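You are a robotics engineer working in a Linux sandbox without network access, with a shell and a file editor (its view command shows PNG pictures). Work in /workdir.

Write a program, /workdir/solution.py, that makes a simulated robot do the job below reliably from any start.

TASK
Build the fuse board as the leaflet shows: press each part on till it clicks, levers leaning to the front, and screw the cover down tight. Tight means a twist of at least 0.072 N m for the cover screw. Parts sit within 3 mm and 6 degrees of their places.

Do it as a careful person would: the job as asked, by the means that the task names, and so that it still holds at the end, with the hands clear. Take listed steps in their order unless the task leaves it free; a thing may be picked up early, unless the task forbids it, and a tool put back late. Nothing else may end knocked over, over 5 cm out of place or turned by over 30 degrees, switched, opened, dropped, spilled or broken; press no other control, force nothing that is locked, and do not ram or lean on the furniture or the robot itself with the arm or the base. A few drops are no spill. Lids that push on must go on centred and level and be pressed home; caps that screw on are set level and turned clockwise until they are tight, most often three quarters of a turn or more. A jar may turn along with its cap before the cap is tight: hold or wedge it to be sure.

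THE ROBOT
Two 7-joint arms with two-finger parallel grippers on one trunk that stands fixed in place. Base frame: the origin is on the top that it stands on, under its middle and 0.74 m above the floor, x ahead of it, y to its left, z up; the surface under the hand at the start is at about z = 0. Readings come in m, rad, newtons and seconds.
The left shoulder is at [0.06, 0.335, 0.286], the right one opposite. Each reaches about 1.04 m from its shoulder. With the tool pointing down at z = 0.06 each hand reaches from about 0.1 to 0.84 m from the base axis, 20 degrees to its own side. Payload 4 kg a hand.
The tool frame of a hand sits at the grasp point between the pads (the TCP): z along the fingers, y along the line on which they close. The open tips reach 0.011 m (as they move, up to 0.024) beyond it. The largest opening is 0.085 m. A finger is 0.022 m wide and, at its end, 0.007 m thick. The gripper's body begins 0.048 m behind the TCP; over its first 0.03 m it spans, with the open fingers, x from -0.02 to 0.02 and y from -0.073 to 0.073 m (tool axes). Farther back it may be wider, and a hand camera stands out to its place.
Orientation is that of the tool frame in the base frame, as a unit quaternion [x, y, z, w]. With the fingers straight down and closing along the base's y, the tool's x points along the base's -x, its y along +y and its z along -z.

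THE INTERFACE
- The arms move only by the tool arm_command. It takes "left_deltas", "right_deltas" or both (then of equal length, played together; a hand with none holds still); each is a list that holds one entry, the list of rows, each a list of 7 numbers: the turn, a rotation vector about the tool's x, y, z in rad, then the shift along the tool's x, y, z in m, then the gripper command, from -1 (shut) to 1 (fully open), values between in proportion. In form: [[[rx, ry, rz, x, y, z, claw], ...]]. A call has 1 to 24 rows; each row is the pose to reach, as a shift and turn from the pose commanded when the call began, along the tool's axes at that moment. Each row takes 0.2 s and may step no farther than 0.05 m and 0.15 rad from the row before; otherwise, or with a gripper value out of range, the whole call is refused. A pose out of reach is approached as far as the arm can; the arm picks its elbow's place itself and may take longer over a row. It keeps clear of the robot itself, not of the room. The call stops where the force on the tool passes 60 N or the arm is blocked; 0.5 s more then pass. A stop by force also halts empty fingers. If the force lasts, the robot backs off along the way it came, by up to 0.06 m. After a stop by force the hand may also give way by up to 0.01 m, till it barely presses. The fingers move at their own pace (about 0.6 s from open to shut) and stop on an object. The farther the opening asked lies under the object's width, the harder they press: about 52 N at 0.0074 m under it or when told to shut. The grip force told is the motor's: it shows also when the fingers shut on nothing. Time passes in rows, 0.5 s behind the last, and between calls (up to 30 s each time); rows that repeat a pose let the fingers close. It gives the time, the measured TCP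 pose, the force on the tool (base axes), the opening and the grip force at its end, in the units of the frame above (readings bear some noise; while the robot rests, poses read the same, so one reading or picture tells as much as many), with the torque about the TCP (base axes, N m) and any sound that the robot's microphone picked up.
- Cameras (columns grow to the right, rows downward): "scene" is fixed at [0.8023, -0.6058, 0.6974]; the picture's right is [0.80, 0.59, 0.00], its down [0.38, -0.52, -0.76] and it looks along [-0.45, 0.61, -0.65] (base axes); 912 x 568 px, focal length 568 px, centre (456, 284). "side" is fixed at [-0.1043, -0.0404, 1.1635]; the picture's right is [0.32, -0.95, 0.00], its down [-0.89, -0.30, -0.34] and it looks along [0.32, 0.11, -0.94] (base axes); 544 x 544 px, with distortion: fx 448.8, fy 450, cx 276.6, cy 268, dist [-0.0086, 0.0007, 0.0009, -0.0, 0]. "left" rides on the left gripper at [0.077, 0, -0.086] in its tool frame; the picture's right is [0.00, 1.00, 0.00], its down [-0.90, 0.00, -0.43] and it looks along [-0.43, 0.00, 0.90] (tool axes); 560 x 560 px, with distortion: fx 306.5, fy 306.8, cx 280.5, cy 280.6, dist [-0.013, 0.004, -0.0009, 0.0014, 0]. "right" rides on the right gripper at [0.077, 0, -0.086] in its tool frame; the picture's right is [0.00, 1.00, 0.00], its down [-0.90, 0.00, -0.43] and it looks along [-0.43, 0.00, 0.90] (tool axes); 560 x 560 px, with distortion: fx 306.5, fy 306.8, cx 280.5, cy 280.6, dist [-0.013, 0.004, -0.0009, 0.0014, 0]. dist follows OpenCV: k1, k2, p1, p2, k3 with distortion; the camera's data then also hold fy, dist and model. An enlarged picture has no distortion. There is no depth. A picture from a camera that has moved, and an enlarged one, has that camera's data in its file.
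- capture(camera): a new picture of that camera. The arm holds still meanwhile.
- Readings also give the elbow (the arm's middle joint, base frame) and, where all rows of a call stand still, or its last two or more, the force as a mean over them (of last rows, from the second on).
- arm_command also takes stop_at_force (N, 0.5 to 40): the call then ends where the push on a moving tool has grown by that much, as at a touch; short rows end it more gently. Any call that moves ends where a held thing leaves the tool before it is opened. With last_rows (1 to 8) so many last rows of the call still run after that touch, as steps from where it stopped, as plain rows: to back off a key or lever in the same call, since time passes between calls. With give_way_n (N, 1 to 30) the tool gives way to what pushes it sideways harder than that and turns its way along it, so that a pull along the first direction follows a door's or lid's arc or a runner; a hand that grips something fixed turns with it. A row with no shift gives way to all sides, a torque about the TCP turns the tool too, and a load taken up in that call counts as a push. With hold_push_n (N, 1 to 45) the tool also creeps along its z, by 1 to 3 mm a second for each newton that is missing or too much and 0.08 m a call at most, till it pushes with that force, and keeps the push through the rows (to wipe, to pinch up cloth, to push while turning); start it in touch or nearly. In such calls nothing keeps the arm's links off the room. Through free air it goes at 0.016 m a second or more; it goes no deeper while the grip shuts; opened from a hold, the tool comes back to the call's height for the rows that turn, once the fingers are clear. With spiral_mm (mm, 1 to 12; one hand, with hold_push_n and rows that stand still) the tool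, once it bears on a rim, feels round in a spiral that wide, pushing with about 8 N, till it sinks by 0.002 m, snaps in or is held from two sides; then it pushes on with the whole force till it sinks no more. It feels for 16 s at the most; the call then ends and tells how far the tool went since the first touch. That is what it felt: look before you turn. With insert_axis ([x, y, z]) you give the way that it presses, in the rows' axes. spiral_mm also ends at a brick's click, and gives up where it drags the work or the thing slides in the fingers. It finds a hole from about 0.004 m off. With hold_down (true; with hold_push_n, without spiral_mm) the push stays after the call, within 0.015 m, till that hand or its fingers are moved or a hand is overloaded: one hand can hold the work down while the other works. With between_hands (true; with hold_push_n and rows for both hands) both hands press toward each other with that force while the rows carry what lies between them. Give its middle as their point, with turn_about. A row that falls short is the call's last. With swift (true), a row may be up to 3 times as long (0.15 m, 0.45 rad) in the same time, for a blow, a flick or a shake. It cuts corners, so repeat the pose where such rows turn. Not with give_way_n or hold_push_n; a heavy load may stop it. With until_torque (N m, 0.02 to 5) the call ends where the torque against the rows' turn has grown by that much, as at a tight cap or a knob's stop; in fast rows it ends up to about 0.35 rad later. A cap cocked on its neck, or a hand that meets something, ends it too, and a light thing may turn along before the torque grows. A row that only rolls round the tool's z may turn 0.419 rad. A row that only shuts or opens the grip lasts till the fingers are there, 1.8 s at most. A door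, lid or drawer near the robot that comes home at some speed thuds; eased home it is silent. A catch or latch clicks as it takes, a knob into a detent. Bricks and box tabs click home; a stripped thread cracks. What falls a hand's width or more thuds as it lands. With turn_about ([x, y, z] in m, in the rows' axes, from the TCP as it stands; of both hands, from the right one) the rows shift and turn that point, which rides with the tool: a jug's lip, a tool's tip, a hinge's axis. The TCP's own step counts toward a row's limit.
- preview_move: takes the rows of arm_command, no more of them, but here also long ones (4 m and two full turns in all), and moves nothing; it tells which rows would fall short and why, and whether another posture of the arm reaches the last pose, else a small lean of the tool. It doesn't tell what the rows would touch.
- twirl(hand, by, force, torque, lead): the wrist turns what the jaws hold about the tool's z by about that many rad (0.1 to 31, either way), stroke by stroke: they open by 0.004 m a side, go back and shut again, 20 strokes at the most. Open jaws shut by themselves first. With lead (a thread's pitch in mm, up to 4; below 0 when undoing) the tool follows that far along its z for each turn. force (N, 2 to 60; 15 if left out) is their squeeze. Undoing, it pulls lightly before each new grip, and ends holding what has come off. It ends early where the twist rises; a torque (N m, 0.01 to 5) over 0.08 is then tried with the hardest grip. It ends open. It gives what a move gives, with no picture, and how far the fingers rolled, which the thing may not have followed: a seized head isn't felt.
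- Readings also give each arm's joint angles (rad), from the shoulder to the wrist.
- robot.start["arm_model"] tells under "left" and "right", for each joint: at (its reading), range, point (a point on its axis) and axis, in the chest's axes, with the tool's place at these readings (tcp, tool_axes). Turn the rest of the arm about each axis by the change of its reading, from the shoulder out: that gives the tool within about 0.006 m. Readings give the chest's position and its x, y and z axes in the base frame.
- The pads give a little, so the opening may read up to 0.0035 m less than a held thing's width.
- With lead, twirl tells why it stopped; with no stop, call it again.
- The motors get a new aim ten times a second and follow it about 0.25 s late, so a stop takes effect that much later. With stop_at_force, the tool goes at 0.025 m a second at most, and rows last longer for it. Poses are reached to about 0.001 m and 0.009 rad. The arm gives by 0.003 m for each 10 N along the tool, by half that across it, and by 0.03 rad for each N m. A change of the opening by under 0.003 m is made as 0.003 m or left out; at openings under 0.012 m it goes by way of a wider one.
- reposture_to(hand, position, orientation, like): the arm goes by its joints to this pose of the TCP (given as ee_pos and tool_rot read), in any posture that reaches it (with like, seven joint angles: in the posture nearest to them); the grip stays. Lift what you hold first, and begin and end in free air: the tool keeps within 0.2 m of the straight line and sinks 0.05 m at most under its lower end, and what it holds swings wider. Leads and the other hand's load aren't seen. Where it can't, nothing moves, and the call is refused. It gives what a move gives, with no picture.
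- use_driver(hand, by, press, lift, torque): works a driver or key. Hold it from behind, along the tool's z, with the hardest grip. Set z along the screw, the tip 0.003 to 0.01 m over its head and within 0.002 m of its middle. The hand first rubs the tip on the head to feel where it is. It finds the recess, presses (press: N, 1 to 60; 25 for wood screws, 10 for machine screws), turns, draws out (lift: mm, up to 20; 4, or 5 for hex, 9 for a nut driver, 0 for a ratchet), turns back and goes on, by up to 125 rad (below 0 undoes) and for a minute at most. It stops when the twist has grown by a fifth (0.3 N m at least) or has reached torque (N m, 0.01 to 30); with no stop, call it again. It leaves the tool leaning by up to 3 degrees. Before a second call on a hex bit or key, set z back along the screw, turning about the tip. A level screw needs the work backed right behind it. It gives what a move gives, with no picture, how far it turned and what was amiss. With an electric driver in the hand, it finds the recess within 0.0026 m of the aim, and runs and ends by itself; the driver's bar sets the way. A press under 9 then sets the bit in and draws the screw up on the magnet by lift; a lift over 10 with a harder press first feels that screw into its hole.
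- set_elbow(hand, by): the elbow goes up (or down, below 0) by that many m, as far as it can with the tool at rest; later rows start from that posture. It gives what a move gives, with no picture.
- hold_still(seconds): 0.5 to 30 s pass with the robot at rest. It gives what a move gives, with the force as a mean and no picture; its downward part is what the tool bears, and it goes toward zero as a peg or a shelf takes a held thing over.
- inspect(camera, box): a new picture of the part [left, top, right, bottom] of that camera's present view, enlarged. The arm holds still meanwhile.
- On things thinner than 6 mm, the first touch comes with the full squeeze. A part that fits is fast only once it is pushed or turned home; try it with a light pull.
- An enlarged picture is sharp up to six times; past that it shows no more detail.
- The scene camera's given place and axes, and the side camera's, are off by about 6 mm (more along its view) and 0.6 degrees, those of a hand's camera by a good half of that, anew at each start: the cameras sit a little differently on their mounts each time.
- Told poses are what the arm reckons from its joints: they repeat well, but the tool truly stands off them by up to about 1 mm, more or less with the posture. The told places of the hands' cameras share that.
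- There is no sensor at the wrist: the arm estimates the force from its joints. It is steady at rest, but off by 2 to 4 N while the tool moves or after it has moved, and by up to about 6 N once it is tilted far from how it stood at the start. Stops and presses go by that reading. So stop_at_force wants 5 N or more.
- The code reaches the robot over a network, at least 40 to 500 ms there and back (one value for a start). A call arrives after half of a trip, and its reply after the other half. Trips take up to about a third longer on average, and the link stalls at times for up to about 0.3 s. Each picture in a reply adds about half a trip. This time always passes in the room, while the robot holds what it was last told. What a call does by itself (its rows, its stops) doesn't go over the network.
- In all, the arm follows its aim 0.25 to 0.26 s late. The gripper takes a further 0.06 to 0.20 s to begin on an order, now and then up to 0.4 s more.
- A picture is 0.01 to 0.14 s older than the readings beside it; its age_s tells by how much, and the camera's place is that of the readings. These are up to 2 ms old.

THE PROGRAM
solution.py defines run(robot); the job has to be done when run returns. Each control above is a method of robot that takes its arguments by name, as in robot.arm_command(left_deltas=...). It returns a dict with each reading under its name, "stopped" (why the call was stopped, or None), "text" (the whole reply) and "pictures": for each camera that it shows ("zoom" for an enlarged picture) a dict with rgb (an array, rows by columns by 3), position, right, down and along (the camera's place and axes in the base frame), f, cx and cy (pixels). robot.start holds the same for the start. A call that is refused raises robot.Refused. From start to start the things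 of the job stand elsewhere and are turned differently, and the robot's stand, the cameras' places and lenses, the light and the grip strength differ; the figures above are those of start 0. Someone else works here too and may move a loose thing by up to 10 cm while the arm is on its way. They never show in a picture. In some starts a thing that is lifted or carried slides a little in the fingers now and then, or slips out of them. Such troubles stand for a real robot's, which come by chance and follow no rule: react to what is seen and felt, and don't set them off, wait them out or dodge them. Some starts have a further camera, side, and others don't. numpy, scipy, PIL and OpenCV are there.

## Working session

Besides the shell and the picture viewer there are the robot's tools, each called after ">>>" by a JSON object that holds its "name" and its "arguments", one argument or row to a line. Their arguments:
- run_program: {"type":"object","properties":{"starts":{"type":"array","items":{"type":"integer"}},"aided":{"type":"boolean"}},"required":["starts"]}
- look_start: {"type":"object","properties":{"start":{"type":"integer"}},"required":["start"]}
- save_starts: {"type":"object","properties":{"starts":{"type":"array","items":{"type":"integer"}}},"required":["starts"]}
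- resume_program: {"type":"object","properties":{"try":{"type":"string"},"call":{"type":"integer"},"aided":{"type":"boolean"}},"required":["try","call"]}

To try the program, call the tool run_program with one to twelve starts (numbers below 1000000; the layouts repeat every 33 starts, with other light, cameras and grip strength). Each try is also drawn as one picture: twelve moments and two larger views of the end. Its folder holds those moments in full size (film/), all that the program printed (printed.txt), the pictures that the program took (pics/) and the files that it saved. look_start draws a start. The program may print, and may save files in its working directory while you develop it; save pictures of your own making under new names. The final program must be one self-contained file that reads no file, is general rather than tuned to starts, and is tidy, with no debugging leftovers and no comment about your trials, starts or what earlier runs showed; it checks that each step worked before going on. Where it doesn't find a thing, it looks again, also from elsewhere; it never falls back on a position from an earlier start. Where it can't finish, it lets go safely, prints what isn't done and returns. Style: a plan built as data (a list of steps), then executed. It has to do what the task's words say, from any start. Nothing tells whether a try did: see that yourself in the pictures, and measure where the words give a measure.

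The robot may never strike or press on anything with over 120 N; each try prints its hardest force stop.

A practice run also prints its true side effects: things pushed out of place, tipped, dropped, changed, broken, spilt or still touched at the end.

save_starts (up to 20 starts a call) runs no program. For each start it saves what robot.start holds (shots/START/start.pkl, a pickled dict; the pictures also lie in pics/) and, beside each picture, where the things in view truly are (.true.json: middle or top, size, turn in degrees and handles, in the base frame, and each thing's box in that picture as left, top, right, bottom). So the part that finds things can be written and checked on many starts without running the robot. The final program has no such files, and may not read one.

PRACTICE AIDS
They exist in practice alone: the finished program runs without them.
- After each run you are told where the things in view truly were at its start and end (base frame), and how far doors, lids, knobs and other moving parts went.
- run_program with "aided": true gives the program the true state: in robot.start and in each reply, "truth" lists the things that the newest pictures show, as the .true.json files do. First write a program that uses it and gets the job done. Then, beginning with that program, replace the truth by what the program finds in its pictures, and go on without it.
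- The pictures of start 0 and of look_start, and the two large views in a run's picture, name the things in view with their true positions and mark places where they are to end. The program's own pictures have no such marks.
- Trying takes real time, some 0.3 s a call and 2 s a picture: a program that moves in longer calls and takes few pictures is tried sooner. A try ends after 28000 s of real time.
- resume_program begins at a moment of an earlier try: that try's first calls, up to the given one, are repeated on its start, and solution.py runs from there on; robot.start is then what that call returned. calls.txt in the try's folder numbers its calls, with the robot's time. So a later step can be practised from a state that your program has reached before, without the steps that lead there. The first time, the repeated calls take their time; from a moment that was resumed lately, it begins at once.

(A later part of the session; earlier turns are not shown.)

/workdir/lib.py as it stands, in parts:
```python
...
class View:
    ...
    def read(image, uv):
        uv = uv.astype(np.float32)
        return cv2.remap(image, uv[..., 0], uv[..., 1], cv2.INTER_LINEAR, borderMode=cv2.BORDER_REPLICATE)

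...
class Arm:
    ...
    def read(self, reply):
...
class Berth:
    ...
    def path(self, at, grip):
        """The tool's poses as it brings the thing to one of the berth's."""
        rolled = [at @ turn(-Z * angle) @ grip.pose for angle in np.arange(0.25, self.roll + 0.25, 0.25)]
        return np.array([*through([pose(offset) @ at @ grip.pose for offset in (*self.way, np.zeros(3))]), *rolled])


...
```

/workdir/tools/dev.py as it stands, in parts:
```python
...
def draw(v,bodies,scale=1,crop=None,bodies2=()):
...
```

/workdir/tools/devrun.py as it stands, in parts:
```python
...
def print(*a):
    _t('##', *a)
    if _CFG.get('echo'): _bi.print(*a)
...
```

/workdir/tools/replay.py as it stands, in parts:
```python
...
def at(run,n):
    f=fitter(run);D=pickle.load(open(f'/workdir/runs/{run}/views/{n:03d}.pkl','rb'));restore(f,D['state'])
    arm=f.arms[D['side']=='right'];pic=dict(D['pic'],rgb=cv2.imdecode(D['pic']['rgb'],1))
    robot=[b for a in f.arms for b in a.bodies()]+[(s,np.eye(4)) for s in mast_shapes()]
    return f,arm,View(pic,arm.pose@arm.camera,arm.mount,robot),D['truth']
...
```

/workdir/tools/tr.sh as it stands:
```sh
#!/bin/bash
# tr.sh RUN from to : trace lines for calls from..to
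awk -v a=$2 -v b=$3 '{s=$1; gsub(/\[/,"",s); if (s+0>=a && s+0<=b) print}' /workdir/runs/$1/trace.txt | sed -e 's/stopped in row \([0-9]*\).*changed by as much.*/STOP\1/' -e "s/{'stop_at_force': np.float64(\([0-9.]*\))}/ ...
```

```bash
cd /workdir && cat src/j_hands.py src/h_pilot.py
```

```text
# ---------------------------------------------------------------- taking, passing on and setting down

TOUCH = 9                           # newtons by which the push grows when the hand meets something


class Hands:
    """Gets a thing into the grip that its berth calls for."""

    def __init__(self, planner, pilot, scout):
        self.planner, self.pilot, self.scout = planner, pilot, scout

    def holder(self, thing):
        return next((arm for arm in self.planner.arms if arm.load is thing), None)

    def arrive(self, arm, path, alone=True):
        """Brings the tool to the start of a short path that it has to follow next."""
        if not self.pilot.travel(arm, path[0], path, alone):
            raise Snag(f"no route for the {arm.side} arm")

    def see_load(self, arm):
        """Looks at what a hand holds. Gives the view, and whether the thing could be made out in it."""
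        thing, before = arm.load, arm.load.middle
        if not arm.grips(arm.grip):
            raise Snag(f"the {thing.name} is no longer held as it was")
        view = self.scout.look(arm)
        support = 1 if thing.small else self.scout.sense_load(arm, view)
        return view, support > (0.45 if np.linalg.norm(thing.middle - before) < 6 * MM else 0.58)

    def check_load(self, arm):
        """The same in free air, where a thing that can't be made out is laid down to be taken anew. Gives the view."""
        thing, (view, clear) = arm.load, self.see_load(arm)
        if not clear:
            arm.play([arm.pose] * 2)
            if arm.grips(arm.grip):
                self.lay_down(arm)
                self.scout.search(thing)
            raise Snag(f"the {thing.name} can't be made out in the hand")
        return view

    def approach(self, thing, holds):
        """Brings a hand over a thing for the first of the (arm, grip) that has a route, and gives that pair or None."""
        for arm, grip in itertools.islice(holds, 6):
            path, arm.claw = descent(thing.pose @ grip.pose), grip.ready
            if self.pilot.travel(arm, path[0], path):
                return arm, grip
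        return None

    def pick(self, thing, arm, grip):
        """Takes the thing over which the hand hovers."""
        for _ in range(3):
            before = thing.pose
            if not self.scout.respot(arm, thing):
                self.scout.search(thing)
            distance, angle = gap(before, thing.pose)
            tool = thing.pose @ grip.pose
            if gap(arm.pose, raised(tool, HOVER))[0] > 0.02 or angle > 0.3 or self.planner.fits(arm, thing, thing.pose, grip) == math.inf:
                raise Snag(f"the {thing.name} is not as it was")
            arm.go(raised(tool, HOVER))
            if distance < 5 * MM:
                break
        if arm.feel(tool, TOUCH) and arm.pose[2, 3] > tool[2, 3] + 2.5 * MM:
            arm.go(raised(tool, HOVER))
            raise Snag(f"the hand met something over the {thing.name}")
        arm.set_claw(0)
        if not arm.grips(grip):
            width = arm.opening
            arm.set_claw(max(grip.ready, width + SLACK))
            arm.go(raised(tool, HOVER))
            self.scout.search(thing)
            raise Snag(f"the fingers shut to {width:.0f} mm at the {thing.name}")
        place = thing.pose
        arm.hold(thing, grip)
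        if stopped := arm.play(line(arm.pose, raised(arm.pose, HOVER), 0.012)):
            if arm.grips(grip):
                arm.feel(tool, TOUCH)
                self.let_go(arm, grip.ready, place)
            raise Snag(f"the {thing.name} wasn't lifted: {stopped}")
        thing.nest, thing.home = None, place if thing.home is None else thing.home
        self.check_load(arm)

    def let_go(self, arm, opening, at):
        """Leaves the held thing at a pose, and rises clear of it."""
        thing = arm.load
        arm.hold(None, None)
        thing.pose = at
        arm.set_claw(opening)
        arm.rise(HOVER)

    def set_down(self, arm, at):
        """Sets the held thing on the bench."""
        thing = arm.load
        self.arrive(arm, descent(at @ arm.grip.pose))
        self.scout.review(self.check_load(arm), thing)
        tool = at @ arm.grip.pose
        if not self.scout.vacant(thing, at) or gripper_shape(arm.grip.width).lowest(tool) < 0:
            raise Snag(f"the {thing.name} can't be set down as planned")
        arm.go(raised(tool, HOVER))
        resting = arm.force
        if not arm.feel(raised(tool, 6 * MM), TOUCH):
            arm.feel(raised(tool, -3 * MM), 5, 1.2 * MM)
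        if arm.pose[2, 3] > tool[2, 3] + 5 * MM:
            arm.go(raised(tool, HOVER))
            raise Snag(f"something is under the {thing.name}")
        arm.ease(resting)
        self.let_go(arm, arm.grip.ready, at)
        if not self.scout.respot(arm, thing):
            self.scout.search(thing)

    def sink(self, arm, tool):
        """Goes down toward a pose till what the hand holds touches something, and leaves it there."""
        resting = arm.force
        arm.feel(tool, 6)
        arm.ease(resting)
        self.let_go(arm, FULL_OPENING, arm.load.pose)

    def lay_down(self, arm):
        """Lowers what a hand holds, however it sits there, till it touches a free part of the bench, and lets go."""
        thing = arm.load
        for tool in itertools.islice(self.planner.clearings(arm), 5):
            top = raised(tool, thing.shape.radius + HOVER)
            if np.allclose(tool[:2], arm.pose[:2]) or self.pilot.travel(arm, top, through([top, tool])):
                return self.sink(arm, tool)
        raise Stuck(f"there is no place to set the {thing.name} down")

    def hand_over(self, giver, meeting):
        thing, taker, grip = giver.load, self.planner.other(giver), meeting.grip
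        self.arrive(giver, advance(meeting.pose @ giver.grip.pose)[::-1])
        taker.claw = grip.ready
        self.arrive(taker, advance(thing.pose @ grip.pose), alone=False)
        giver.play([giver.pose])
        self.check_load(giver)
        if not self.planner.compatible(giver.grip, grip, 2 * SNUG):
            raise Snag(f"the {thing.name} has slid too far to be handed over")
        frame, starts = pose(thing.middle, taker.pose[:3, :3]), steps(x=(-3.5, 0, 3.5), y=(-3, 0, 3))
        tool = best_fit(thing.shape, thing.pose, [self.scout.look(taker)], frame, np.repeat([1.5 * MM, 0.01], 3), starts, ()).pose @ grip.pose
        taker.go(clear := tool @ shift(z=-STANDOFF))
        if not taker.feel(tool, TOUCH):
            taker.set_claw(0)
        if taker.claw or not taker.grips(grip):
            taker.set_claw(grip.ready)
            taker.go(clear)
            raise Snag(f"the {taker.side} hand didn't get hold of the {thing.name}")
        giver.set_claw(giver.grip.ready)
        giver.hold(None, None)
        taker.hold(thing, grip)
        giver.go(giver.pose @ shift(z=-STANDOFF), 0.015)

    def clear_away(self, blocker, thing):
        """Moves a part that is in the way to a free place well away from a thing."""
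        holds = self.planner.holds(blocker, blocker.pose, self.planner.everyway(blocker))
        if not (hold := self.approach(blocker, (hold[:2] for hold in holds))):
            raise Stuck(f"the {blocker.name} is in the way and can't be reached")
        self.pick(blocker, *hold)
        self.put_aside(hold[0], thing.middle)

    def put_aside(self, arm, away_from=None):
        planner, thing = self.planner, arm.load
        everyway = planner.everyway(thing)
        if not resting_grip(thing, arm.grip):
            if meeting := planner.meeting(arm, thing, arm.grip, [hold for hold in everyway if resting_grip(thing, hold[1])]):
                self.hand_over(arm, meeting)
                arm = planner.other(arm)
        if (at := planner.stopover(arm, thing, arm.grip, everyway, away_from)) is not None:
            return self.set_down(arm, at)
        self.lay_down(arm)
        self.scout.search(thing)

    def bring(self, thing, berth):
        """Ends with the thing held over its berth. Gives the arm, and the pose that the thing is to get."""
        planner = self.planner
        for arm in planner.arms:
            if arm.load not in (None, thing):
                self.put_aside(arm)
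        finishers = planner.finishers(thing, berth)
        for _ in range(12):
            if not (arm := self.holder(thing)):
                if hold := self.approach(thing, planner.first_holds(thing, finishers)):
                    self.pick(thing, *hold)
                elif blocker := planner.blocker(thing):
                    self.clear_away(blocker, thing)
                else:
                    self.scout.search(thing)
                    raise Snag(f"no way to take the {thing.name} is found")
            elif docking := planner.docking(arm, thing, arm.grip, berth):
                self.arrive(arm, berth.path(docking[1], arm.grip))
                self.check_load(arm)
                if planner.docking(arm, thing, arm.grip, replace(berth, poses=[docking[1]])):
                    return arm, docking[1]
            elif meeting := planner.meeting(arm, thing, arm.grip, finishers):
                self.hand_over(arm, meeting)
            elif (at := planner.stopover(arm, thing, arm.grip, finishers)) is not None \
                    or (at := planner.stopover(arm, thing, arm.grip, planner.passers(thing, finishers))) is not None:
                self.set_down(arm, at)
            else:
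                self.put_aside(arm)
        raise Snag(f"the {thing.name} doesn't get into a good grip")

    def take_stock(self):
        """After a snag: notes where it came, and finds out whether what was held still is."""
        for arm in self.planner.arms:
            if arm.errand is not None:
                arm.shunned.append((arm.errand, SETBACK))
        for arm in self.planner.arms:
            arm.play([arm.pose] * 2)
            if (thing := arm.load) and not arm.grips(arm.grip):
                if arm.opening > 3:
                    self.lay_down(arm)
                arm.hold(None, None)
                arm.set_claw(FULL_OPENING)
                self.scout.search(thing)
        for thing in self.planner.things:
            if thing.pose is None and self.planner.bench is not None:
                self.scout.search(thing)


# ---------------------------------------------------------------- moving about

ALL_ROUND = np.arange(12) * 30 * DEG
WATCH_DISTANCE = 0.28


def sight_lines(tilt, count):
    """Directions all round that are tilt degrees off the vertical."""
    return spin(Z, np.arange(count) * 2 * math.pi / count) @ spin(Y, tilt * DEG) @ -Z


def eye_pose(eye, target, heading):
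    """The tool pose from which the hand's camera, on the side of heading, sees target well clear of the fingers."""
    ahead = unit(np.subtract(target, eye))
    side = unit(np.cross(ahead, (math.cos(heading), math.sin(heading), 0)))
    return pose(eye, np.column_stack([np.cross(side, ahead), side, ahead])) @ turn(Y * 8 * DEG) @ pose(-CAMERA)


class Pilot:
    """Takes the arms along planned routes, one at a time."""

    def __init__(self, planner):
        self.planner = planner
        self.trails = {arm: [] for arm in planner.arms}

    def drive(self, arm, goal, then=()):
        """Tells whether there was a route."""
        if (rows := self.planner.route(arm, goal, then)) is None:
            return False
        if len(rows) > 6:
            self.trails[arm] = [*rows[-2::-1], arm.pose]
        arm.run(rows)
        return True

    def retrace(self, arm):
        """Backs out of a tight place by the way that the arm came."""
        trail, self.trails[arm] = self.trails[arm], []
        if trail and gap(arm.pose, trail[0])[0] < 0.05:
            arm.run([*line(arm.pose, trail[0], 0.02), *trail])

    def park(self, arm):
        """Takes an arm up and aside, and straightens out its joints if they have wound up."""
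        goal = arm.chain.tool(arm.parked)
        if gap(arm.pose, goal)[0] > 0.02 and not self.drive(arm, goal):
            self.retrace(arm)
            if not self.drive(arm, goal):
                arm.rise(max(goal[2, 3] - 0.04 - arm.pose[2, 3], 0))
        if np.abs(arm.q - arm.parked).max() > 0.7 and arm.pose[2, 3] > goal[2, 3] - 0.1:
            arm.reposture(goal, arm.parked)

    def travel(self, arm, goal, then=(), alone=True):
        """Brings the tool to goal, the other arm out of the way first. Tells whether there was a route."""
        arm.errand = goal
        if alone:
            self.park(self.planner.other(arm))
        if self.drive(arm, goal, then):
            return True
        self.park(arm)
        if not (arrived := self.drive(arm, goal, then)):
            arm.shunned.append((goal, math.inf))
        return arrived

    def aim(self, arms, target, distance, sights, headings=ALL_ROUND, busy=()):
        """Brings one of the arms' cameras to see target along the best of the (direction, cost). Gives that arm, or None."""
        planner, bodies = self.planner, self.planner.bodies() + list(busy)
        tools = np.array([eye_pose(target - distance * sight, target, heading) for sight, _ in sights for heading in headings])
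        roomy = planner.room(gripper_shape(FULL_OPENING), tools, bodies, 0.03) >= 0.03
        tools, costs = tools[roomy], np.repeat([cost for _, cost in sights], len(headings))[roomy]
        ranks = sorted((cost, i, k) for i, arm in enumerate(arms) for cost, k in planner.ranked(arm, tools, costs))
        reachable = ((arms[i], tools[k]) for _, i, k in ranks[:150] if planner.reaches(arms[i], tools[k:k + 1], busy=busy))
        return next((arm for arm, tool in itertools.islice(reachable, 3) if self.travel(arm, tool, alone=not busy)), None)

    def overlook(self, arms, target, distance, headings=ALL_ROUND):
        """The same, from above."""
        sights = [(-Z, 0.0)] + [(sight, tilt / 40) for tilt in (20, 40) for sight in sight_lines(tilt, 8)]
        return self.aim(arms, target, distance, sights, headings)

    def watch(self, worker, at, marks):
        """Brings the idle arm's camera to see points on the worker's load at a pose, from where the worker's own can't judge them."""
        tool, target = at @ worker.grip.pose, marks.mean(0)
        along = worker.chain.follow(worker.q, line(worker.pose, tool, 0.02))
        down = [(gripper_shape(worker.grip.width + SLACK), tool), *worker.links(worker.q if along is None else along[-1], PADDING)]
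        own, bodies = unit(target - apply(tool, CAMERA)), self.planner.bodies(worker.load) + down
        sights = [(sight, 5 * (1 - in_sight(target - WATCH_DISTANCE * sight, marks, bodies).mean())
                   + 2 * (sight @ tool[:3, 0]) ** 2 + 2 * (sight @ own) ** 2) for tilt in (35, 50, 65) for sight in sight_lines(tilt, 16)]
        helper = self.planner.other(worker)
        helper.claw = FULL_OPENING
        return self.aim([helper], target, WATCH_DISTANCE, sights, busy=[*worker.bodies(PADDING), *down, (worker.load.shape, at)])
```

```bash
cd /workdir && cat > tmp/d13.py <<'E'
import sys; sys.path.insert(0,'/workdir/tools')
from replay import *
import re
run='047_start18'
tr=open(f'/workdir/runs/{run}/trace.txt').read()
ns=[int(m[1]) for m in re.findall(r'\[(648|649|655|667) \d+s\]   look \w+ (\d+)',tr)]
print(ns)
ims=[]
for n in ns:
    f,a,v,T=at(run,n); c=f.things['cover']
    ims.append(draw(v,[(c.shape,c.pose)] if c.pose is not None else [],1,bodies2=[(f.box.shape,f.box.pose)]))
    print(ims[-1].shape)
ims=[cv2.resize(i,(640,640)) for i in ims]
cv2.imwrite('tmp/o.png',np.vstack([np.hstack(ims[:2]),np.hstack(ims[2:4])]))
E
python tmp/d13.py; grep -h "## seat" runs/04[3-7]_*/trace.txt | cut -c1-150
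```

```text
[152, 153, 154, 155]
(560, 560, 3)
(560, 560, 3)
(560, 560, 3)
(560, 560, 3)
[99 207s] ## seat 0.83 [-0.  -0.1  0.1] [-0.  -0.6 -0.3] anch [-0.5  0.5 -0.1] true [ 0.1 -0.4  0.1]
[151 297s] ## seat 0.77 [-0.  -0.1  0.6] [-0.3  0.1  0.2] anch [-0.4 -0.1 -0.4] [ 0.1 -0.7  0.2] true [ 0.1 -0.3  0.1]
[228 427s] ## seat 0.82 [ 0.   0.1 -0. ] [-0.1 -0.1  0. ] anch [-0.2 -0.1 -0.3] [-0.2 -0.  -0.3] true [0.1 0.7 0. ]
[271 501s] ## seat 0.78 [-1.3 -0.3 -0.6] [0.3 1.5 0.1] anch [-0.3  0.3 -0.4] true [ 0.1 -0.3 -0.2]
[343 604s] ## seat 0.79 [-0.7 -0.   0.1] [-0.  -0.  -0.1] anch [-0.   0.3  0.1] [ 0.1 -0.3 -0.1] true [-0.9 -0.4  0. ]
[381 665s] ## seat 0.69 [0.1 0.1 0. ] [0.4 0.  0.1] anch [-0.2  0.5 -0.4] [ 0.  -0.5  0.6] true [ 0.1 -0.4  0. ]
[419 723s] ## seat 0.73 [-0.   0.2  0. ] [-0.1  0.5  0.1] anch [ 0.2  0.3 -0.2] [-0.3 -0.3 -0.1] true [0.1 0.6 0. ]
[459 786s] ## seat 0.78 [-0.1 -0.6  0. ] [-0.4  0.1 -0. ] anch [-0.5  0.6 -0.5] [-0.3  0.1  0.4] true [ 0.1 -0.4  0. ]
[512 874s] ## seat 0.76 [-0.1 -0.3  0.2] [-0.1  0.5  0.1] anch [0.4 0.5 0.2] [-0.2 -0.  -0.2] true [ 0.1 -0.4  0. ]
[555 932s] ## seat 0.85 [-0.1  0.1  0. ] [0.  0.1 0. ] anch [-0.2  0.5 -0.2] [-0.3 -0.3 -0.9] true [0.1 0.6 0. ]
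[595 989s] ## seat 0.80 [-0.1  0.6 -0. ] [-0.1  0.2  0.1] anch [-0.2  0.1  0. ] [-0.7 -0.  -0.5] true [ 0.1  0.6 -0. ]
[662 1118s] ## seat 0.76 [ 0.1 -0.3  0.7] [-1.2  0.1 -0. ] anch [0.  0.6 0.3] [-0.6  0.4 -0.4] true [ 0.1 -0.3 -0. ]
[692 1170s] ## seat 0.85 [ 0.8 -0.8 -0.5] [ 0.2 -0.2 -0.1] anch None [0.4 0.5 0. ] true [ 0.1 -0.4  0. ]
[104 222s] ## seat 0.83 [0.  0.  0.5] [ 0.3 -0.   0.1] anch [-0.3  0.1 -0. ] [-0.5  0.2  0.8] true [0.2 0.3 0.1]
[159 338s] ## seat 0.76 [ 0.2 -0.   0.3] [ 0.  -0.   0.2] anch [ 0.3  0.2 -0.2] [ 0.4 -0.5  0.2] true [0.2 0.  0.1]
[217 440s] ## seat 0.84 [-0.5  0.1  0.1] [-0.1 -0.1  0.3] anch [-0.3 -0.1 -0.1] [ 0.4 -0.1  0.2] true [-0.9  1.   0. ]
[254 499s] ## seat 0.76 [0.  0.5 0.2] [0.3 0.3 0.1] anch [-0.1 -0.4  0.3] [ 0.1  0.2 -0.7] true [ 0.1  1.  -0.2]
[294 561s] ## seat 0.82 [-0.4  0.   0.1] [-0.  -0.1 -0.1] anch [-0.2 -0.2 -0.5] [ 0.3 -0.6  0.1] true [-0.9  0.1  0. ]
[334 620s] ## seat 0.76 [ 0.   0.5 -0.1] [0.1 0.1 0. ] anch [-0.2 -0.  -0.2] [ 0.4 -0.6  0.4] true [0.1 1.1 0. ]
[378 692s] ## seat 0.83 [-0.1  0.4 -0.2] [0.1 0.2 0.1] anch [-0.2 -0.  -0.5] [ 0.1 -0.6 -0.2] true [0.1 1.2 0. ]
[445 818s] ## seat 0.80 [-0.  -0.5 -0.1] [ 0.1 -0.1  0.1] anch [ 0.1 -0.5 -0.1] [ 0.1 -0.5 -0.3] true [0.1 0.2 0. ]
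[508 931s] ## seat 0.78 [-0.1  0.   0.1] [0.1 0.2 0. ] anch [-0.   0.  -0.4] [ 0.1 -0.5  0. ] true [0.1 0.3 0. ]
[550 996s] ## seat 0.79 [-0.1  0.5  0.1] [-0.  0. -0.] anch [ 0.2 -0.3 -0. ] [ 0.3 -0.7 -0. ] true [0.1 1.3 0. ]
[586 1056s] ## seat 0.83 [-0.   0.5 -0.1] [0.6 0.2 0.1] anch [-0.3  0.1  0.1] [ 0.2  0.1 -0.2] true [ 0.1  1.4 -0. ]
[643 1165s] ## seat 0.79 [ 0.  -0.6  0.2] [-1.3  0.2 -0.2] anch [-0.2 -0.1 -0.3] [-0.2 -0.2  0. ] true [-0.1  0.3 -0. ]
[680 1231s] ## seat 0.72 [ 0.1 -0.7 -1.3] [ 0.3 -0.1 -0.2] anch [-0.7 -0.8  0.3] [-0.5  0.1  0. ] true [0.1 0.1 0. ]
[117 235s] ## seat 0.77 [0.2 0.  0.1] [0.2 0.1 0.3] anch [-0.4 -0.2  0.4] [-0.1  0.1 -0.1] true [ 0.2 -0.3  0.1]
[161 314s] ## seat 0.75 [-0.2 -0.1  0.5] [-0.3  0.5 -0.1] anch [ 0.5 -0.3  0. ] [ 0.2  0.2 -0.3] true [ 0.2 -0.4  0.1]
[219 427s] ## seat 0.78 [-0.9  0.1  0.1] [0.1 0.2 0.2] anch [-0.1  0.4 -0.1] [ 0.1 -0.3  0.3] true [-0.8 -0.4  0. ]
[256 484s] ## seat 0.63 [-0.2  0.3 -0.3] [ 0.2  0.2 -0.1] anch [ 0.1 -0.   0.2] [0.4 1.  0.1] true [ 0.2  0.6 -0.2]
[320 611s] ## seat 0.72 [-1.   0.   0.3] [0.1 0.4 0.1] anch [-0.2  0.7  0.3] [0.1 0.1 0.3] true [-0.8 -0.3  0. ]
[368 689s] ## seat 0.72 [-0.1 -0.5  0.2] [-0.3  0.6  0.1] anch [-0.2  0.2  0.2] [0.6 0.3 0. ] true [ 0.2 -0.3  0. ]
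[400 749s] ## seat 0.76 [ 0.   0.3 -0.1] [0.2 0.1 0.1] anch [-0.2  0.5  0.3] [-0.1 -0.4  0.7] true [0.2 0.7 0. ]
[470 868s] ## seat 0.77 [-0.1 -0.3  0.2] [-0.3 -0.   0.1] anch [-0.1  0.3  0.2] [0.3 0.6 0.2] true [ 0.2 -0.3  0. ]
[540 973s] ## seat 0.71 [-0.1  0.3  0.1] [-0.2  0.3  0.1] anch [-0.1  0.7  0.3] [0.3 0.6 0.2] true [0.2 0.7 0. ]
[588 1038s] ## seat 0.72 [-0.2  0.4  0. ] [-0.   0.3 -0. ] anch [0.1 0.2 0.5] [-0.  -0.  -0.2] true [0.2 0.7 0. ]
[626 1092s] ## seat 0.76 [ 0.1  0.6 -0.3] [0.4 0.2 0.1] anch [-0.2  0.3  0.6] [-0.1  0.5  0.2] true [ 0.2  0.7 -0. ]
[670 1169s] ## seat 0.82 [ 0.  -0.3  0.9] [-0.5 -0.3 -0.2] anch [-0.3 -0.1  0.1] true [ 0.2 -0.2 -0. ]
[711 1228s] ## seat 0.79 [ 0.4 -0.4 -1.4] [ 0.2 -0.1  0.3] anch None [ 0.9 -0.3 -0.9] true [-0.8  0.7  0. ]
[99 190s] ## seat 0.77 [0.2 0.1 0.5] [ 0.3 -0.1  0.4] anch [0.2 0.  0.4] [-0.6  0.1  0.8] true [-0.4  0.2  0.1]
[146 270s] ## seat 0.81 [-0.  -0.   0.3] [-0.1  0.2  0.1] anch [-0.3  0.  -0. ] [ 0.2 -0.6  0.1] true [-0.4 -0.7  0.1]
[202 360s] ## seat 0.84 [-0.5  0.1  0.1] [-0.2 -0.   0.2] anch [-0.1  0.3 -0.4] [ 0.3  0.1 -0.4] true [-1.4  0.3  0. ]
[239 411s] ## seat 0.77 [ 0.  -0.2  0.2] [-0.5  0.  -0. ] anch [-0.   0.3  0. ] [ 0.3 -0.2 -0.1] true [-0.4  0.3 -0.2]
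[281 472s] ## seat 0.83 [-0.9  0.   0.1] [ 0.1 -0.1  0.1] anch [-0.1  0.2 -0.3] [0.6 0.6 0.4] true [-1.4 -0.7  0. ]
[319 521s] ## seat 0.79 [-0.1 -0.4  0.1] [0.1 0.1 0. ] anch [-0.1  0.  -0. ] [ 1.4 -0.   0.3] true [-0.4 -0.8  0. ]
[369 578s] ## seat 0.85 [-0.2 -0.3  0.2] [ 0.2 -0.2  0. ] anch [-0.3  0.2  0.1] [0.2 0.6 0.1] true [-0.4 -0.8  0. ]
[414 635s] ## seat 0.75 [-0.2 -0.2  0.2] [ 0.1  0.3 -0. ] anch [-0.2  0.4  0.2] [0.2 0.3 0.2] true [-0.4 -0.8  0. ]
[458 692s] ## seat 0.81 [-0.2 -0.3  0. ] [-0.  0.  0.] anch [-0.   0.5 -0.2] [0.2 0.7 0.2] true [-0.4 -0.8  0. ]
[498 743s] ## seat 0.84 [-0.1  0.4  0.1] [-0.  -0.1  0. ] anch [-0.1  0.4  0.1] [0.3 0.3 0.4] true [-0.4  0.2  0. ]
[563 831s] ## seat 0.81 [ 0.   0.3 -0.2] [-0.1 -0.1  0. ] anch [-0.  -0.  -0.5] [0.1 0.5 0.6] true [-0.4  0.1 -0. ]
[658 977s] ## seat 0.83 [-0.  -0.3  0.5] [-0.7 -0.1 -0.3] anch [ 0.2  0.3 -0. ] [-0.9  0.7  0. ] true [-0.3 -0.7 -0. ]
[693 1027s] ## seat 0.85 [ 0.4  0.3 -0.5] [0.1 0.  0.1] anch None [-0.8  1.1 -0.2] true [ 0.6 -0.8  0. ]
[101 201s] ## seat 0.73 [-0.1  0.3  0.2] [ 1.  -0.1  0.3] anch [-0.1  0.5  0.4] [ 0.8 -0.7  0.2] true [0.4 0.5 0.1]
[150 284s] ## seat 0.71 [-0.2  0.   0.4] [0.3 0.3 0. ] anch [-0.4  0.6  0.6] [ 0.6 -0.7  0.5] true [ 0.3 -0.7  0.1]
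[216 390s] ## seat 0.74 [-0.7  0.1  0.1] [-0.1 -0.   0.2] anch [ 0.4 -0.7  0.7] [ 0.2  0.9 -0.1] true [-0.8  0.3  0. ]
[266 455s] ## seat 0.68 [0.1 0.2 0.1] [0.2 0.6 0.1] anch [-0.5 -0.2  0. ] [-0.1  0.5  0.1] true [ 0.2  0.3 -0.2]
[326 567s] ## seat 0.66 [-0.6  0.   0.2] [-0.  -0.2  0. ] anch [ 0.3 -1.2  0.3] [0.2 0.7 0.6] true [-0.8  0.4  0. ]
[360 620s] ## seat 0.73 [ 0.2 -0.1  0.2] [-0.   0.1  0.2] anch [0.4 0.2 0.4] [-0.4 -1.6  0.9] true [0.2 0.4 0. ]
[400 672s] ## seat 0.75 [-0.1 -0.3  0.3] [ 0.3 -0.2  0.2] anch [-0.1  0.1  0.1] [ 0.1 -0.9  0.7] true [ 0.2 -0.6  0. ]
[447 733s] ## seat 0.76 [-0.2 -0.3  0.2] [0.1 0.1 0.1] anch [-0.6  0.5  0.3] [-0.  -0.6 -0.1] true [ 0.2 -0.5  0. ]
[487 793s] ## seat 0.73 [-0.2 -0.2  0.2] [ 0.2  0.3 -0.1] anch [-0.2  0.2  0.3] [ 0.1 -0.8  0.3] true [ 0.2 -0.5  0. ]
[534 852s] ## seat 0.76 [ 0.1  0.5 -0. ] [ 0.1 -0.1  0.1] anch [-0.1  0.5  0.3] [-0.1 -1.3  0.6] true [0.2 0.5 0. ]
[571 903s] ## seat 0.83 [-0.   0.2  0.2] [ 0.2 -0.   0.1] anch [-0.1  0.4  0.5] [ 0.  -0.4  0.9] true [ 0.2 -0.5 -0. ]
[634 1016s] ## seat 0.74 [-0.  -0.5  0.6] [-1.2 -0.2  0.1] anch [ 0.4 -0.9  0.6] [ 0.6  0.3 -0. ] true [ 0.2 -0.5 -0. ]
[94 194s] ## seat 0.73 [0.2 0.1 0.7] [ 0.8 -0.1  0. ] anch [-0.6  0.   0.2] [-1.1  1.1  0.6] true [ 0.7 -0.6  0.1]
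[169 349s] ## seat 0.71 [0.1 0.2 0.6] [0.7 0.  0.2] anch [-0.4  0.1  0.1] [-0.5  1.6  0.6] true [ 0.7 -0.8  0.1]
[278 559s] ## seat 0.75 [-0.5  0.3  0.2] [ 0.2 -0.1  0.1] anch [-0.4  0.9  0.4] true [-0.4  0.1  0. ]
[314 609s] ## seat 0.77 [ 0.  -0.2  0. ] [0.2 0.3 0.1] anch [-0.2  0.3 -0.1] [ 0.1  0.4 -0.2] true [ 0.6 -0.8 -0.2]
[391 768s] ## seat 0.73 [-0.9 -0.   0.1] [-0.1  0.3  0.2] anch [-0.2  0.4 -0.1] [-0.4  0.3  0.2] true [-0.4 -0.8  0. ]
[428 829s] ## seat 0.62 [-0.2  0.7  0.1] [ 0.5  0.2 -0.2] anch [-0.6  0.3 -0.1] [-0.3 -0.2  0.1] true [0.6 0.3 0. ]
[468 900s] ## seat 0.74 [-0.   0.2 -0.2] [0.1 0.5 0.2] anch [-0.3  0.3  0.3] [-0.2  1.  -0.3] true [0.6 0.3 0. ]
[512 964s] ## seat 0.79 [-0.1  0.2  0.2] [0.2 0.1 0.1] anch [-0.4 -0.1 -0.1] [0.3 1.  1.2] true [0.6 0.3 0. ]
[581 1072s] ## seat 0.75 [-0.2  0.1  0.2] [0.1 0.3 0.1] anch [-0.2  0.5  0. ] [-0.2  0.   0.7] true [ 0.6 -0.7  0. ]
[633 1171s] ## seat 0.71 [-0.   0.3  0.1] [ 0.   0.4 -0. ] anch [-0.2  0.5  0.2] [-0.4  0.2  0.1] true [0.6 0.4 0. ]
[674 1250s] ## seat 0.78 [-0.1  0.6 -0.2] [0.1 0.1 0.1] anch [-0.3  0.4  0.5] [-0.5 -0.1  0.3] true [ 0.6  0.4 -0. ]
[738 1393s] ## seat 0.69 [ 0.3  0.  -0. ] [-0.  -0.2 -0.2] anch [0.1 0.6 0.3] true [ 0.5 -0.6 -0. ]
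[769 1445s] ## seat 0.77 [0.1 0.9 0.2] [ 0.7 -0.   0. ] anch None [ 0.3 -0.3  0.2] true [0.6 0.3 0. ]
[100 246s] ## seat 0.75 [ 0.4 -0.  -0. ] [ 0.1 -0.   0.1] anch [-0.4  0.4  0.4] [ 0.4  0.5 -0. ] true [ 0.2 -0.4  0.1]
[166 374s] ## seat 0.72 [0.1 0.2 0.7] [0.8 0.  0.1] anch [ 0.2 -0.1  0.1] [-0.4  1.2  1.3] true [ 0.2 -0.5  0.1]
[250 537s] ## seat 0.89 [-0.7  0.1  0.3] [ 0.2 -0.1 -0.3] anch [-0.   0.1  0.1] true [-0.9 -0.6  0. ]
[285 590s] ## seat 0.66 [-0.   0.7 -0.2] [ 0.3  0.  -0.1] anch [-0.2  0.   0.1] [-0.7  0.2  0.3] true [ 0.1  0.5 -0.2]
[336 678s] ## seat 0.76 [-0.1  0.   0.1] [ 0.  -0.1  0.5] anch [-0.4  0.5  0.4] [ 0.2  0.5 -0. ] true [ 0.1 -0.5  0. ]
[376 746s] ## seat 0.78 [0.1 0.6 0.1] [ 0.1 -0.2 -0. ] anch [-0.1 -0.  -0.2] [-0.1  0.5  0.9] true [0.1 0.5 0. ]
[422 813s] ## seat 0.79 [-0.1  0.5  0.3] [ 0.2 -0.2  0.1] anch [-0.2 -0.  -0.2] [-0.3  0.2  0.9] true [0.1 0.6 0. ]
[461 874s] ## seat 0.78 [-0.   0.5  0.3] [ 0.3 -0.1  0. ] anch [-0.  -0.3 -0.3] [0.3 0.4 1.2] true [0.1 0.6 0. ]
[519 968s] ## seat 0.77 [-0.1  0.5 -0. ] [0.1 0.2 0.1] anch [-0.3  0.5  0.6] [ 0.  -0.2  0.6] true [0.1 0.6 0. ]
[564 1038s] ## seat 0.83 [-0.   0.6  0.1] [ 0.2 -0.3 -0. ] anch [ 0.1 -0.2 -0.3] [-0.6  0.1  0.2] true [0.1 0.6 0. ]
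[598 1092s] ## seat 0.81 [-0.1 -0.1 -0.2] [ 0.2  0.2 -0. ] anch [0.  0.4 0.9] [-0.2 -0.3  0.5] true [ 0.1 -0.4 -0. ]
[662 1213s] ## seat 0.79 [ 0.1 -0.3  0.4] [-0.9  0.3 -0.3] anch [-0.   0.9  0.8] [-0.2 -0.2  0.2] true [ 0.1 -0.3 -0. ]
[699 1272s] ## seat 0.84 [ 0.5  0.8 -1.3] [ 0.1 -0.  -0.5] anch None [ 0.1  1.  -0. ] true [0.1 0.5 0. ]
[723 1204s] ## seat 0.82 [-1.1  1.3 -0.5] [0.  0.2 0.4] anch None [-0.4  0.6 -0.1] true [-0.9  0.3  0. ]
[722 1234s] ## seat 0.81 [-0.5  0.4 -0.4] [0.2 0.  0.3] anch None [-0.   0.3  0.2] true [0.4 0.6 0. ]
[805 1415s] ## seat 0.79 [-0.7  1.2 -0.2] [0.3 0.1 0.1] anch None [0.3 0.9 0. ] true [-1.2  0.4  0. ]
[744 1282s] ## seat 0.80 [ 0.8 -0.  -0.3] [0.2 0.  0.1] anch None [0.6 0.2 0.2] true [ 1.  -0.5  0. ]
[805 1342s] ## seat 0.87 [ 1.2  0.2 -0.4] [-0.  -0.4 -0.3] anch None [-1.   0.1  0.4] true [1.2 0.3 0. ]
[691 1426s] ## seat 0.87 [ 0.4  1.1 -1.2] [ 0.5 -0.2  0.3] anch None [ 0.5  0.2 -0. ] true [-0.2 -0.2  0. ]
[675 1148s] ## seat 0.86 [ 1.1  0.6 -0.6] [-0.1 -0.1 -0.2] anch None [-0.5  0.4 -0. ] true [ 1.3 -0.   0. ]
[850 1713s] ## seat 0.77 [-0.7  1.  -0.5] [ 0.4 -0.1 -0.2] anch None [-0.9 -0.6 -0.1] true [-0.7  0.6  0. ]
[649 1114s] ## seat 0.87 [ 3.7  0.6 -0.7] [ 0.  -0.4 -0.1] anch None [1.1 0.3 0.3] true [1.  0.6 0. ]
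[685 1298s] ## seat 0.86 [-0.  -0.  -0.7] [ 0.  -0.2  0.1] anch None [ 0.8  0.4 -0.3] true [-0.1  0.2  0. ]
[646 1172s] ## seat 0.81 [-0.3  0.7 -0.1] [ 0.5 -0.2 -0.4] anch None [0.3 0.2 0. ] true [-1.1  0.3  0. ]
[681 1134s] ## seat 0.87 [ 0.6  0.6 -0.9] [ 0.1 -0.1  0.3] anch None [-0.9  1.4 -0.2] true [1.1 0.4 0. ]
[682 1221s] ## seat 0.91 [ 0.7  0.5 -1.3] [ 0.1 -0.4  0. ] anch None [-0.8  0.1 -0.2] true [0.6 0.6 0. ]
```

View /workdir/tmp/o.png

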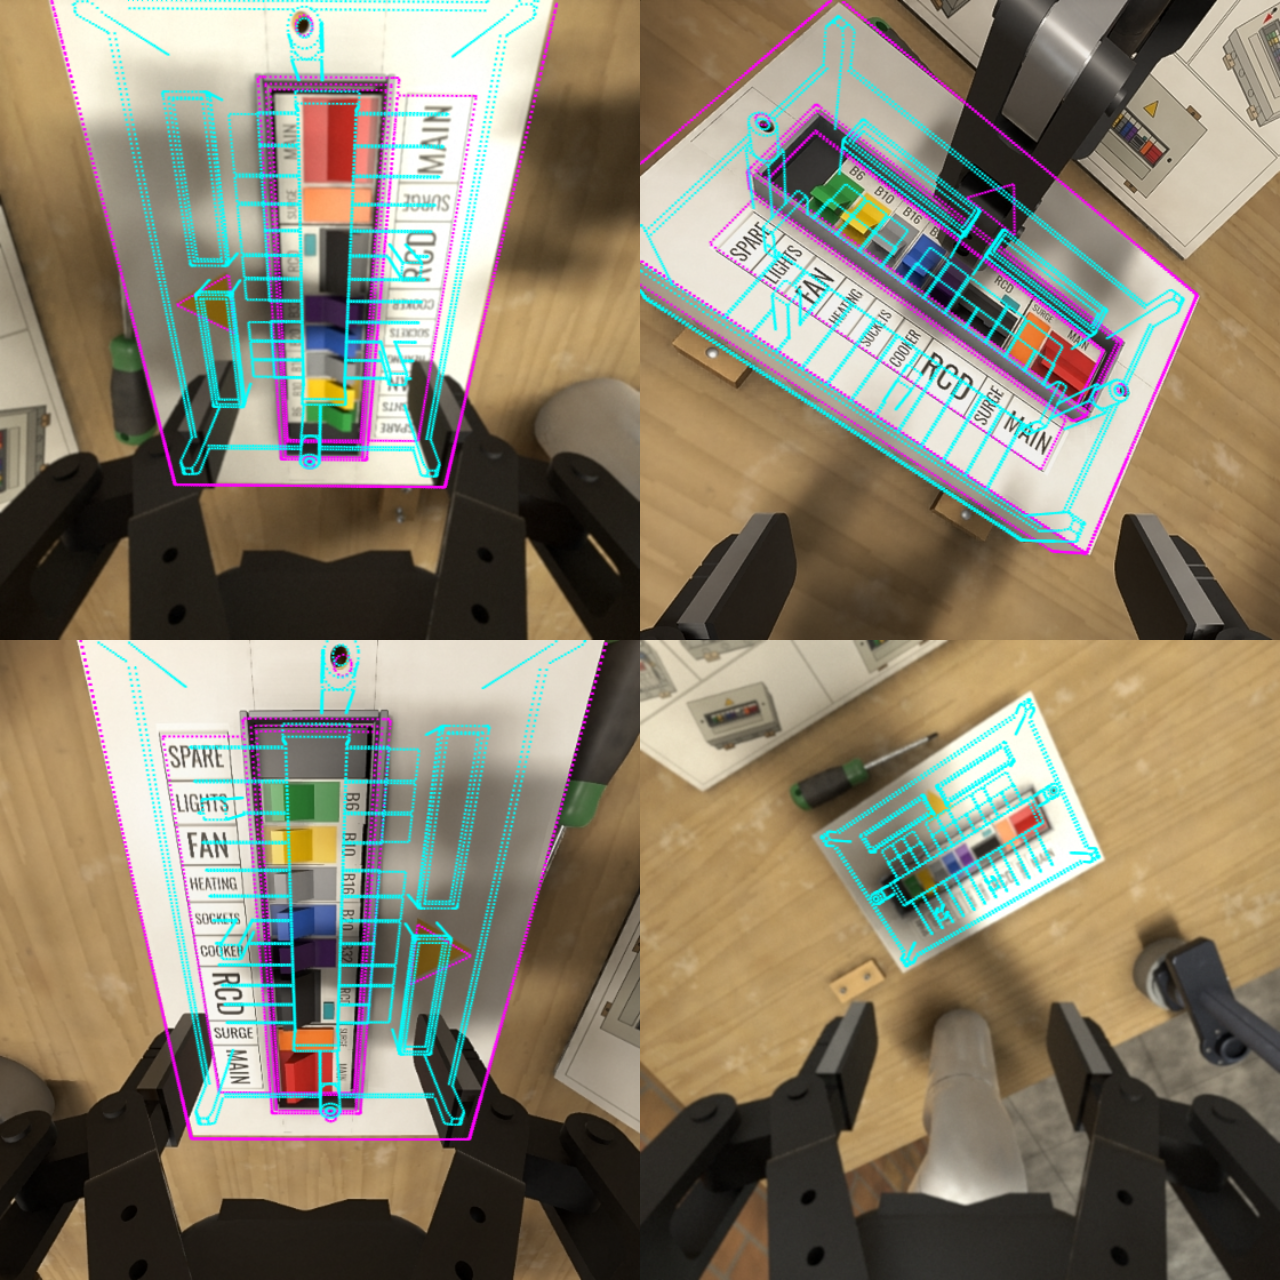

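```bash
cd /workdir && W=170 tools/tr.sh 047_start17 505 530 | grep -v "look " ; echo; W=170 tools/tr.sh 047_start17 286 384 | grep -v "look \|mv [0-9]* " | head -70
```

```text
[505 1048s] r mv 4 [254.5 157.6 141.5] F [0.6 1.2 -1.8] op 52.0 g 0.0
[505 1048s] ## STEP 8 press on the grey breaker
[506 1052s] r mv 11 [459.4 -175.7 358.9] F [2.1 1.4 1.3] op 52.0 g 0.0 q [0.4 0. 0. 1.7 0.1 1. 0.2]
[507 1054s] r mv 10 [622.7 -447. 534.7] F [2.5 2.3 0.5] op 52.0 g 0.0 q [0. 0.3 0.4 1. -0.1 1.3 0.1]
[508 1058s] l mv 11 [383.2 81.6 123.2] F [-4.8 0.9 -2.2] op 60.0 g 0.0 q [0.5 0.8 0.1 1.4 -0.3 1.4 -1. ]
[509 1061s] l mv 11 [330.9 -80.4 115. ] F [-2.8 1.8 0.7] op 60.0 g 0.1 q [0.8 0.8 -0.2 1.3 0.1 1.3 -0.3]
[510 1064s] l mv 10 [216.8 -223.8 135. ] F [1.7 -0.9 0.2] op 60.0 g 0.1 q [1.1 0.8 -0.5 1.3 0.4 1.1 0.3]
[510 1064s] approach 0.4s ('left', 45, 0.0, 0)
[511 1064s] find 0.5s grey breaker:0.80@[218.4 -222.5 41. ]
[512 1066s] l mv 1 [218.6 -222.2 134.2] F [0.2 -0.6 1.2] op 60.0 g 0.0
[513 1070s] l mv 15 saf9 [218.2 -222.4 74.6] F [0.6 -1.1 0.7] op 60.0 g 0.1
[514 1072s] l mv 2 [218.2 -222.7 75.3] F [0.5 -1. 0.5] op 45.2 g 46.5
[515 1074s] l mv 5 [218.5 -222.7 135.5] F [-1. -0.9 -2.4] op 45.2 g 46.7
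[516 1074s] in hand 0.2s grey breaker support 0.82 [0.4 0.6 -0.6] [0. -0.3 0.4]
[517 1076s] l mv 13 [230.3 -214.7 205.6] F [-0.2 1.1 0.8] op 0.0 g 34.7 q [1. 0.7 -0.5 1.2 0.3 1.3 0.3] heard: thud stopped in row 4 (left hand): the held thing left the 
[517 1076s] ## the left arm was stopped: stopped in row 4 (left hand): the held thing left the tool; the commanded pose is now the measured one
[518 1078s] l mv 2 [230.2 -214.5 205.2] F [-0.2 1.5 1.3] op 0.0 g 35.4
[519 1079s] l mv 2 [230.2 -214.5 205.2] F [-0.3 1.5 1.3] op 85.2 g 0.0
[520 1082s] l mv 10 [426.2 117.5 370.3] F [2.3 0.3 0. ] op 85.2 g 0.2 q [0.4 0. -0.2 1.7 0.1 1.1 0.2]
[521 1086s] l mv 11 [622. 449. 535.4] F [4.1 0.4 0.6] op 85.2 g 0.1 q [-0.1 0.2 0.2 1. -0.1 1.3 0.1]
[522 1089s] r mv 11 [313.6 -213.1 328.7] F [2. 1.2 -0.1] op 52.0 g 0.1 q [0.6 -0.1 -0.1 1.9 0.2 1.4 -2. ]
[523 1090s] r mv 4 [231. -150.1 273.9] F [1.4 1.9 -0.3] op 52.0 g 0.1
[524 1090s] find 0.5s grey breaker:0.81@[356.1 -295.8 8.8]
[525 1095s] r mv 11 [322.2 -215.3 228.2] F [-0.5 3.9 0.6] op 52.0 g 0.0 q [0.4 0.3 0. 1.9 -0. 1.3 -0.6]
[526 1098s] r mv 11 [405.9 -275. 186.1] F [-1.3 2.6 -0.4] op 52.0 g 0.1 q [0.2 0.6 -0.2 1.6 0.2 1.4 0.6]
[527 1098s] find 1.1s grey breaker:0.76@[356.2 -295.3 8.8]
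[528 1101s] r mv 2 [405.8 -275. 186.2] F [-1.2 2.6 -0.3] op 52.0 g 0.1
[529 1104s] r mv 11 [588.8 -421.9 481.5] F [1.9 1.3 0.4] op 52.0 g 0.0 q [-0.1 0.2 0.1 1.1 -0. 1.3 0.2]
[530 1106s] r mv 3 [623.1 -448.2 535.8] F [3.1 1.2 1.2] op 52.0 g 0.2

[287 615s] approach 0.2s ('right', 45, 0.81, 45)
[288 615s] find 0.4s earth leakage trip:0.50@[359.2 -286. 17.8]
[288 615s] ## the earth leakage trip is not as it was
[291 622s] approach 0.1s ('right', 45, 0.81, 45)
[292 622s] find 0.4s earth leakage trip:0.60@[359. -287.3 17.8]
[297 632s] in hand 0.2s earth leakage trip support 0.61 [-4. 0.2 3.3] [1.4 2.1 -0.6]
[303 646s] find 0.5s earth leakage trip:0.75@[358.1 -287.3 17.8]
[305 650s] find 1.2s earth leakage trip:0.65@[357.7 -287.5 17.8]
[306 654s] approach 0.1s ('right', 45, 0.81, 45)
[307 654s] find 0.4s earth leakage trip:0.57@[357.9 -286.4 17.8]
[312 665s] in hand 0.2s earth leakage trip support 0.61 [-3.3 0.3 3.9] [0.9 2.4 -0.3]
[318 678s] find 0.5s earth leakage trip:0.80@[357.6 -286.5 17.8]
[320 682s] find 1.3s earth leakage trip:0.65@[357.6 -286.9 17.8]
[321 686s] approach 0.2s ('right', 45, 0.81, 45)
[322 686s] find 0.4s earth leakage trip:0.59@[357.4 -285.7 17.8]
[327 696s] in hand 0.2s earth leakage trip support 0.61 [-2.9 0.4 3.7] [0.7 2.7 -0.2]
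[334 711s] find 0.5s earth leakage trip:0.79@[356.4 -286.1 17.8]
[336 715s] find 1.3s earth leakage trip:0.65@[356.6 -286.1 17.8]
[337 719s] approach 0.2s ('right', 45, 0.81, 45)
[338 719s] find 0.5s earth leakage trip:0.56@[356.5 -284.9 17.8]
[343 730s] in hand 0.2s earth leakage trip support 0.61 [-3.7 0.3 3.4] [1.2 2.2 -0.8]
[349 743s] find 0.5s earth leakage trip:0.77@[357.2 -285.5 17.8]
[351 748s] find 1.2s earth leakage trip:0.63@[357.3 -285. 17.8]
[352 752s] approach 0.1s ('right', 45, 0.81, 46)
[353 752s] find 0.4s earth leakage trip:0.58@[357.2 -284.2 17.8]
[358 762s] in hand 0.2s earth leakage trip support 0.68 [-2.6 0.3 3. ] [0.7 2.6 0.3]
[364 776s] find 0.4s earth leakage trip:0.81@[357.3 -284.3 17.8]
[366 780s] find 1.3s earth leakage trip:0.65@[357.1 -284.3 17.8]
[367 784s] approach 0.2s ('right', 45, 0.81, 45)
[368 784s] find 0.4s earth leakage trip:0.60@[357.9 -283.5 17.8]
[373 793s] in hand 3.1s earth leakage trip support 0.58 [1. 0.7 -1.3] [0.3 -0.9 -0.2]
[376 802s] in hand 0.2s earth leakage trip support 0.61 [0.5 1.7 -0.7] [0.4 -0.5 0.1]
[382 814s] find 0.5s earth leakage trip:0.55@[429.5 -258.8 41. ]
[382 814s] ## the earth leakage trip doesn't get into a good grip
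```

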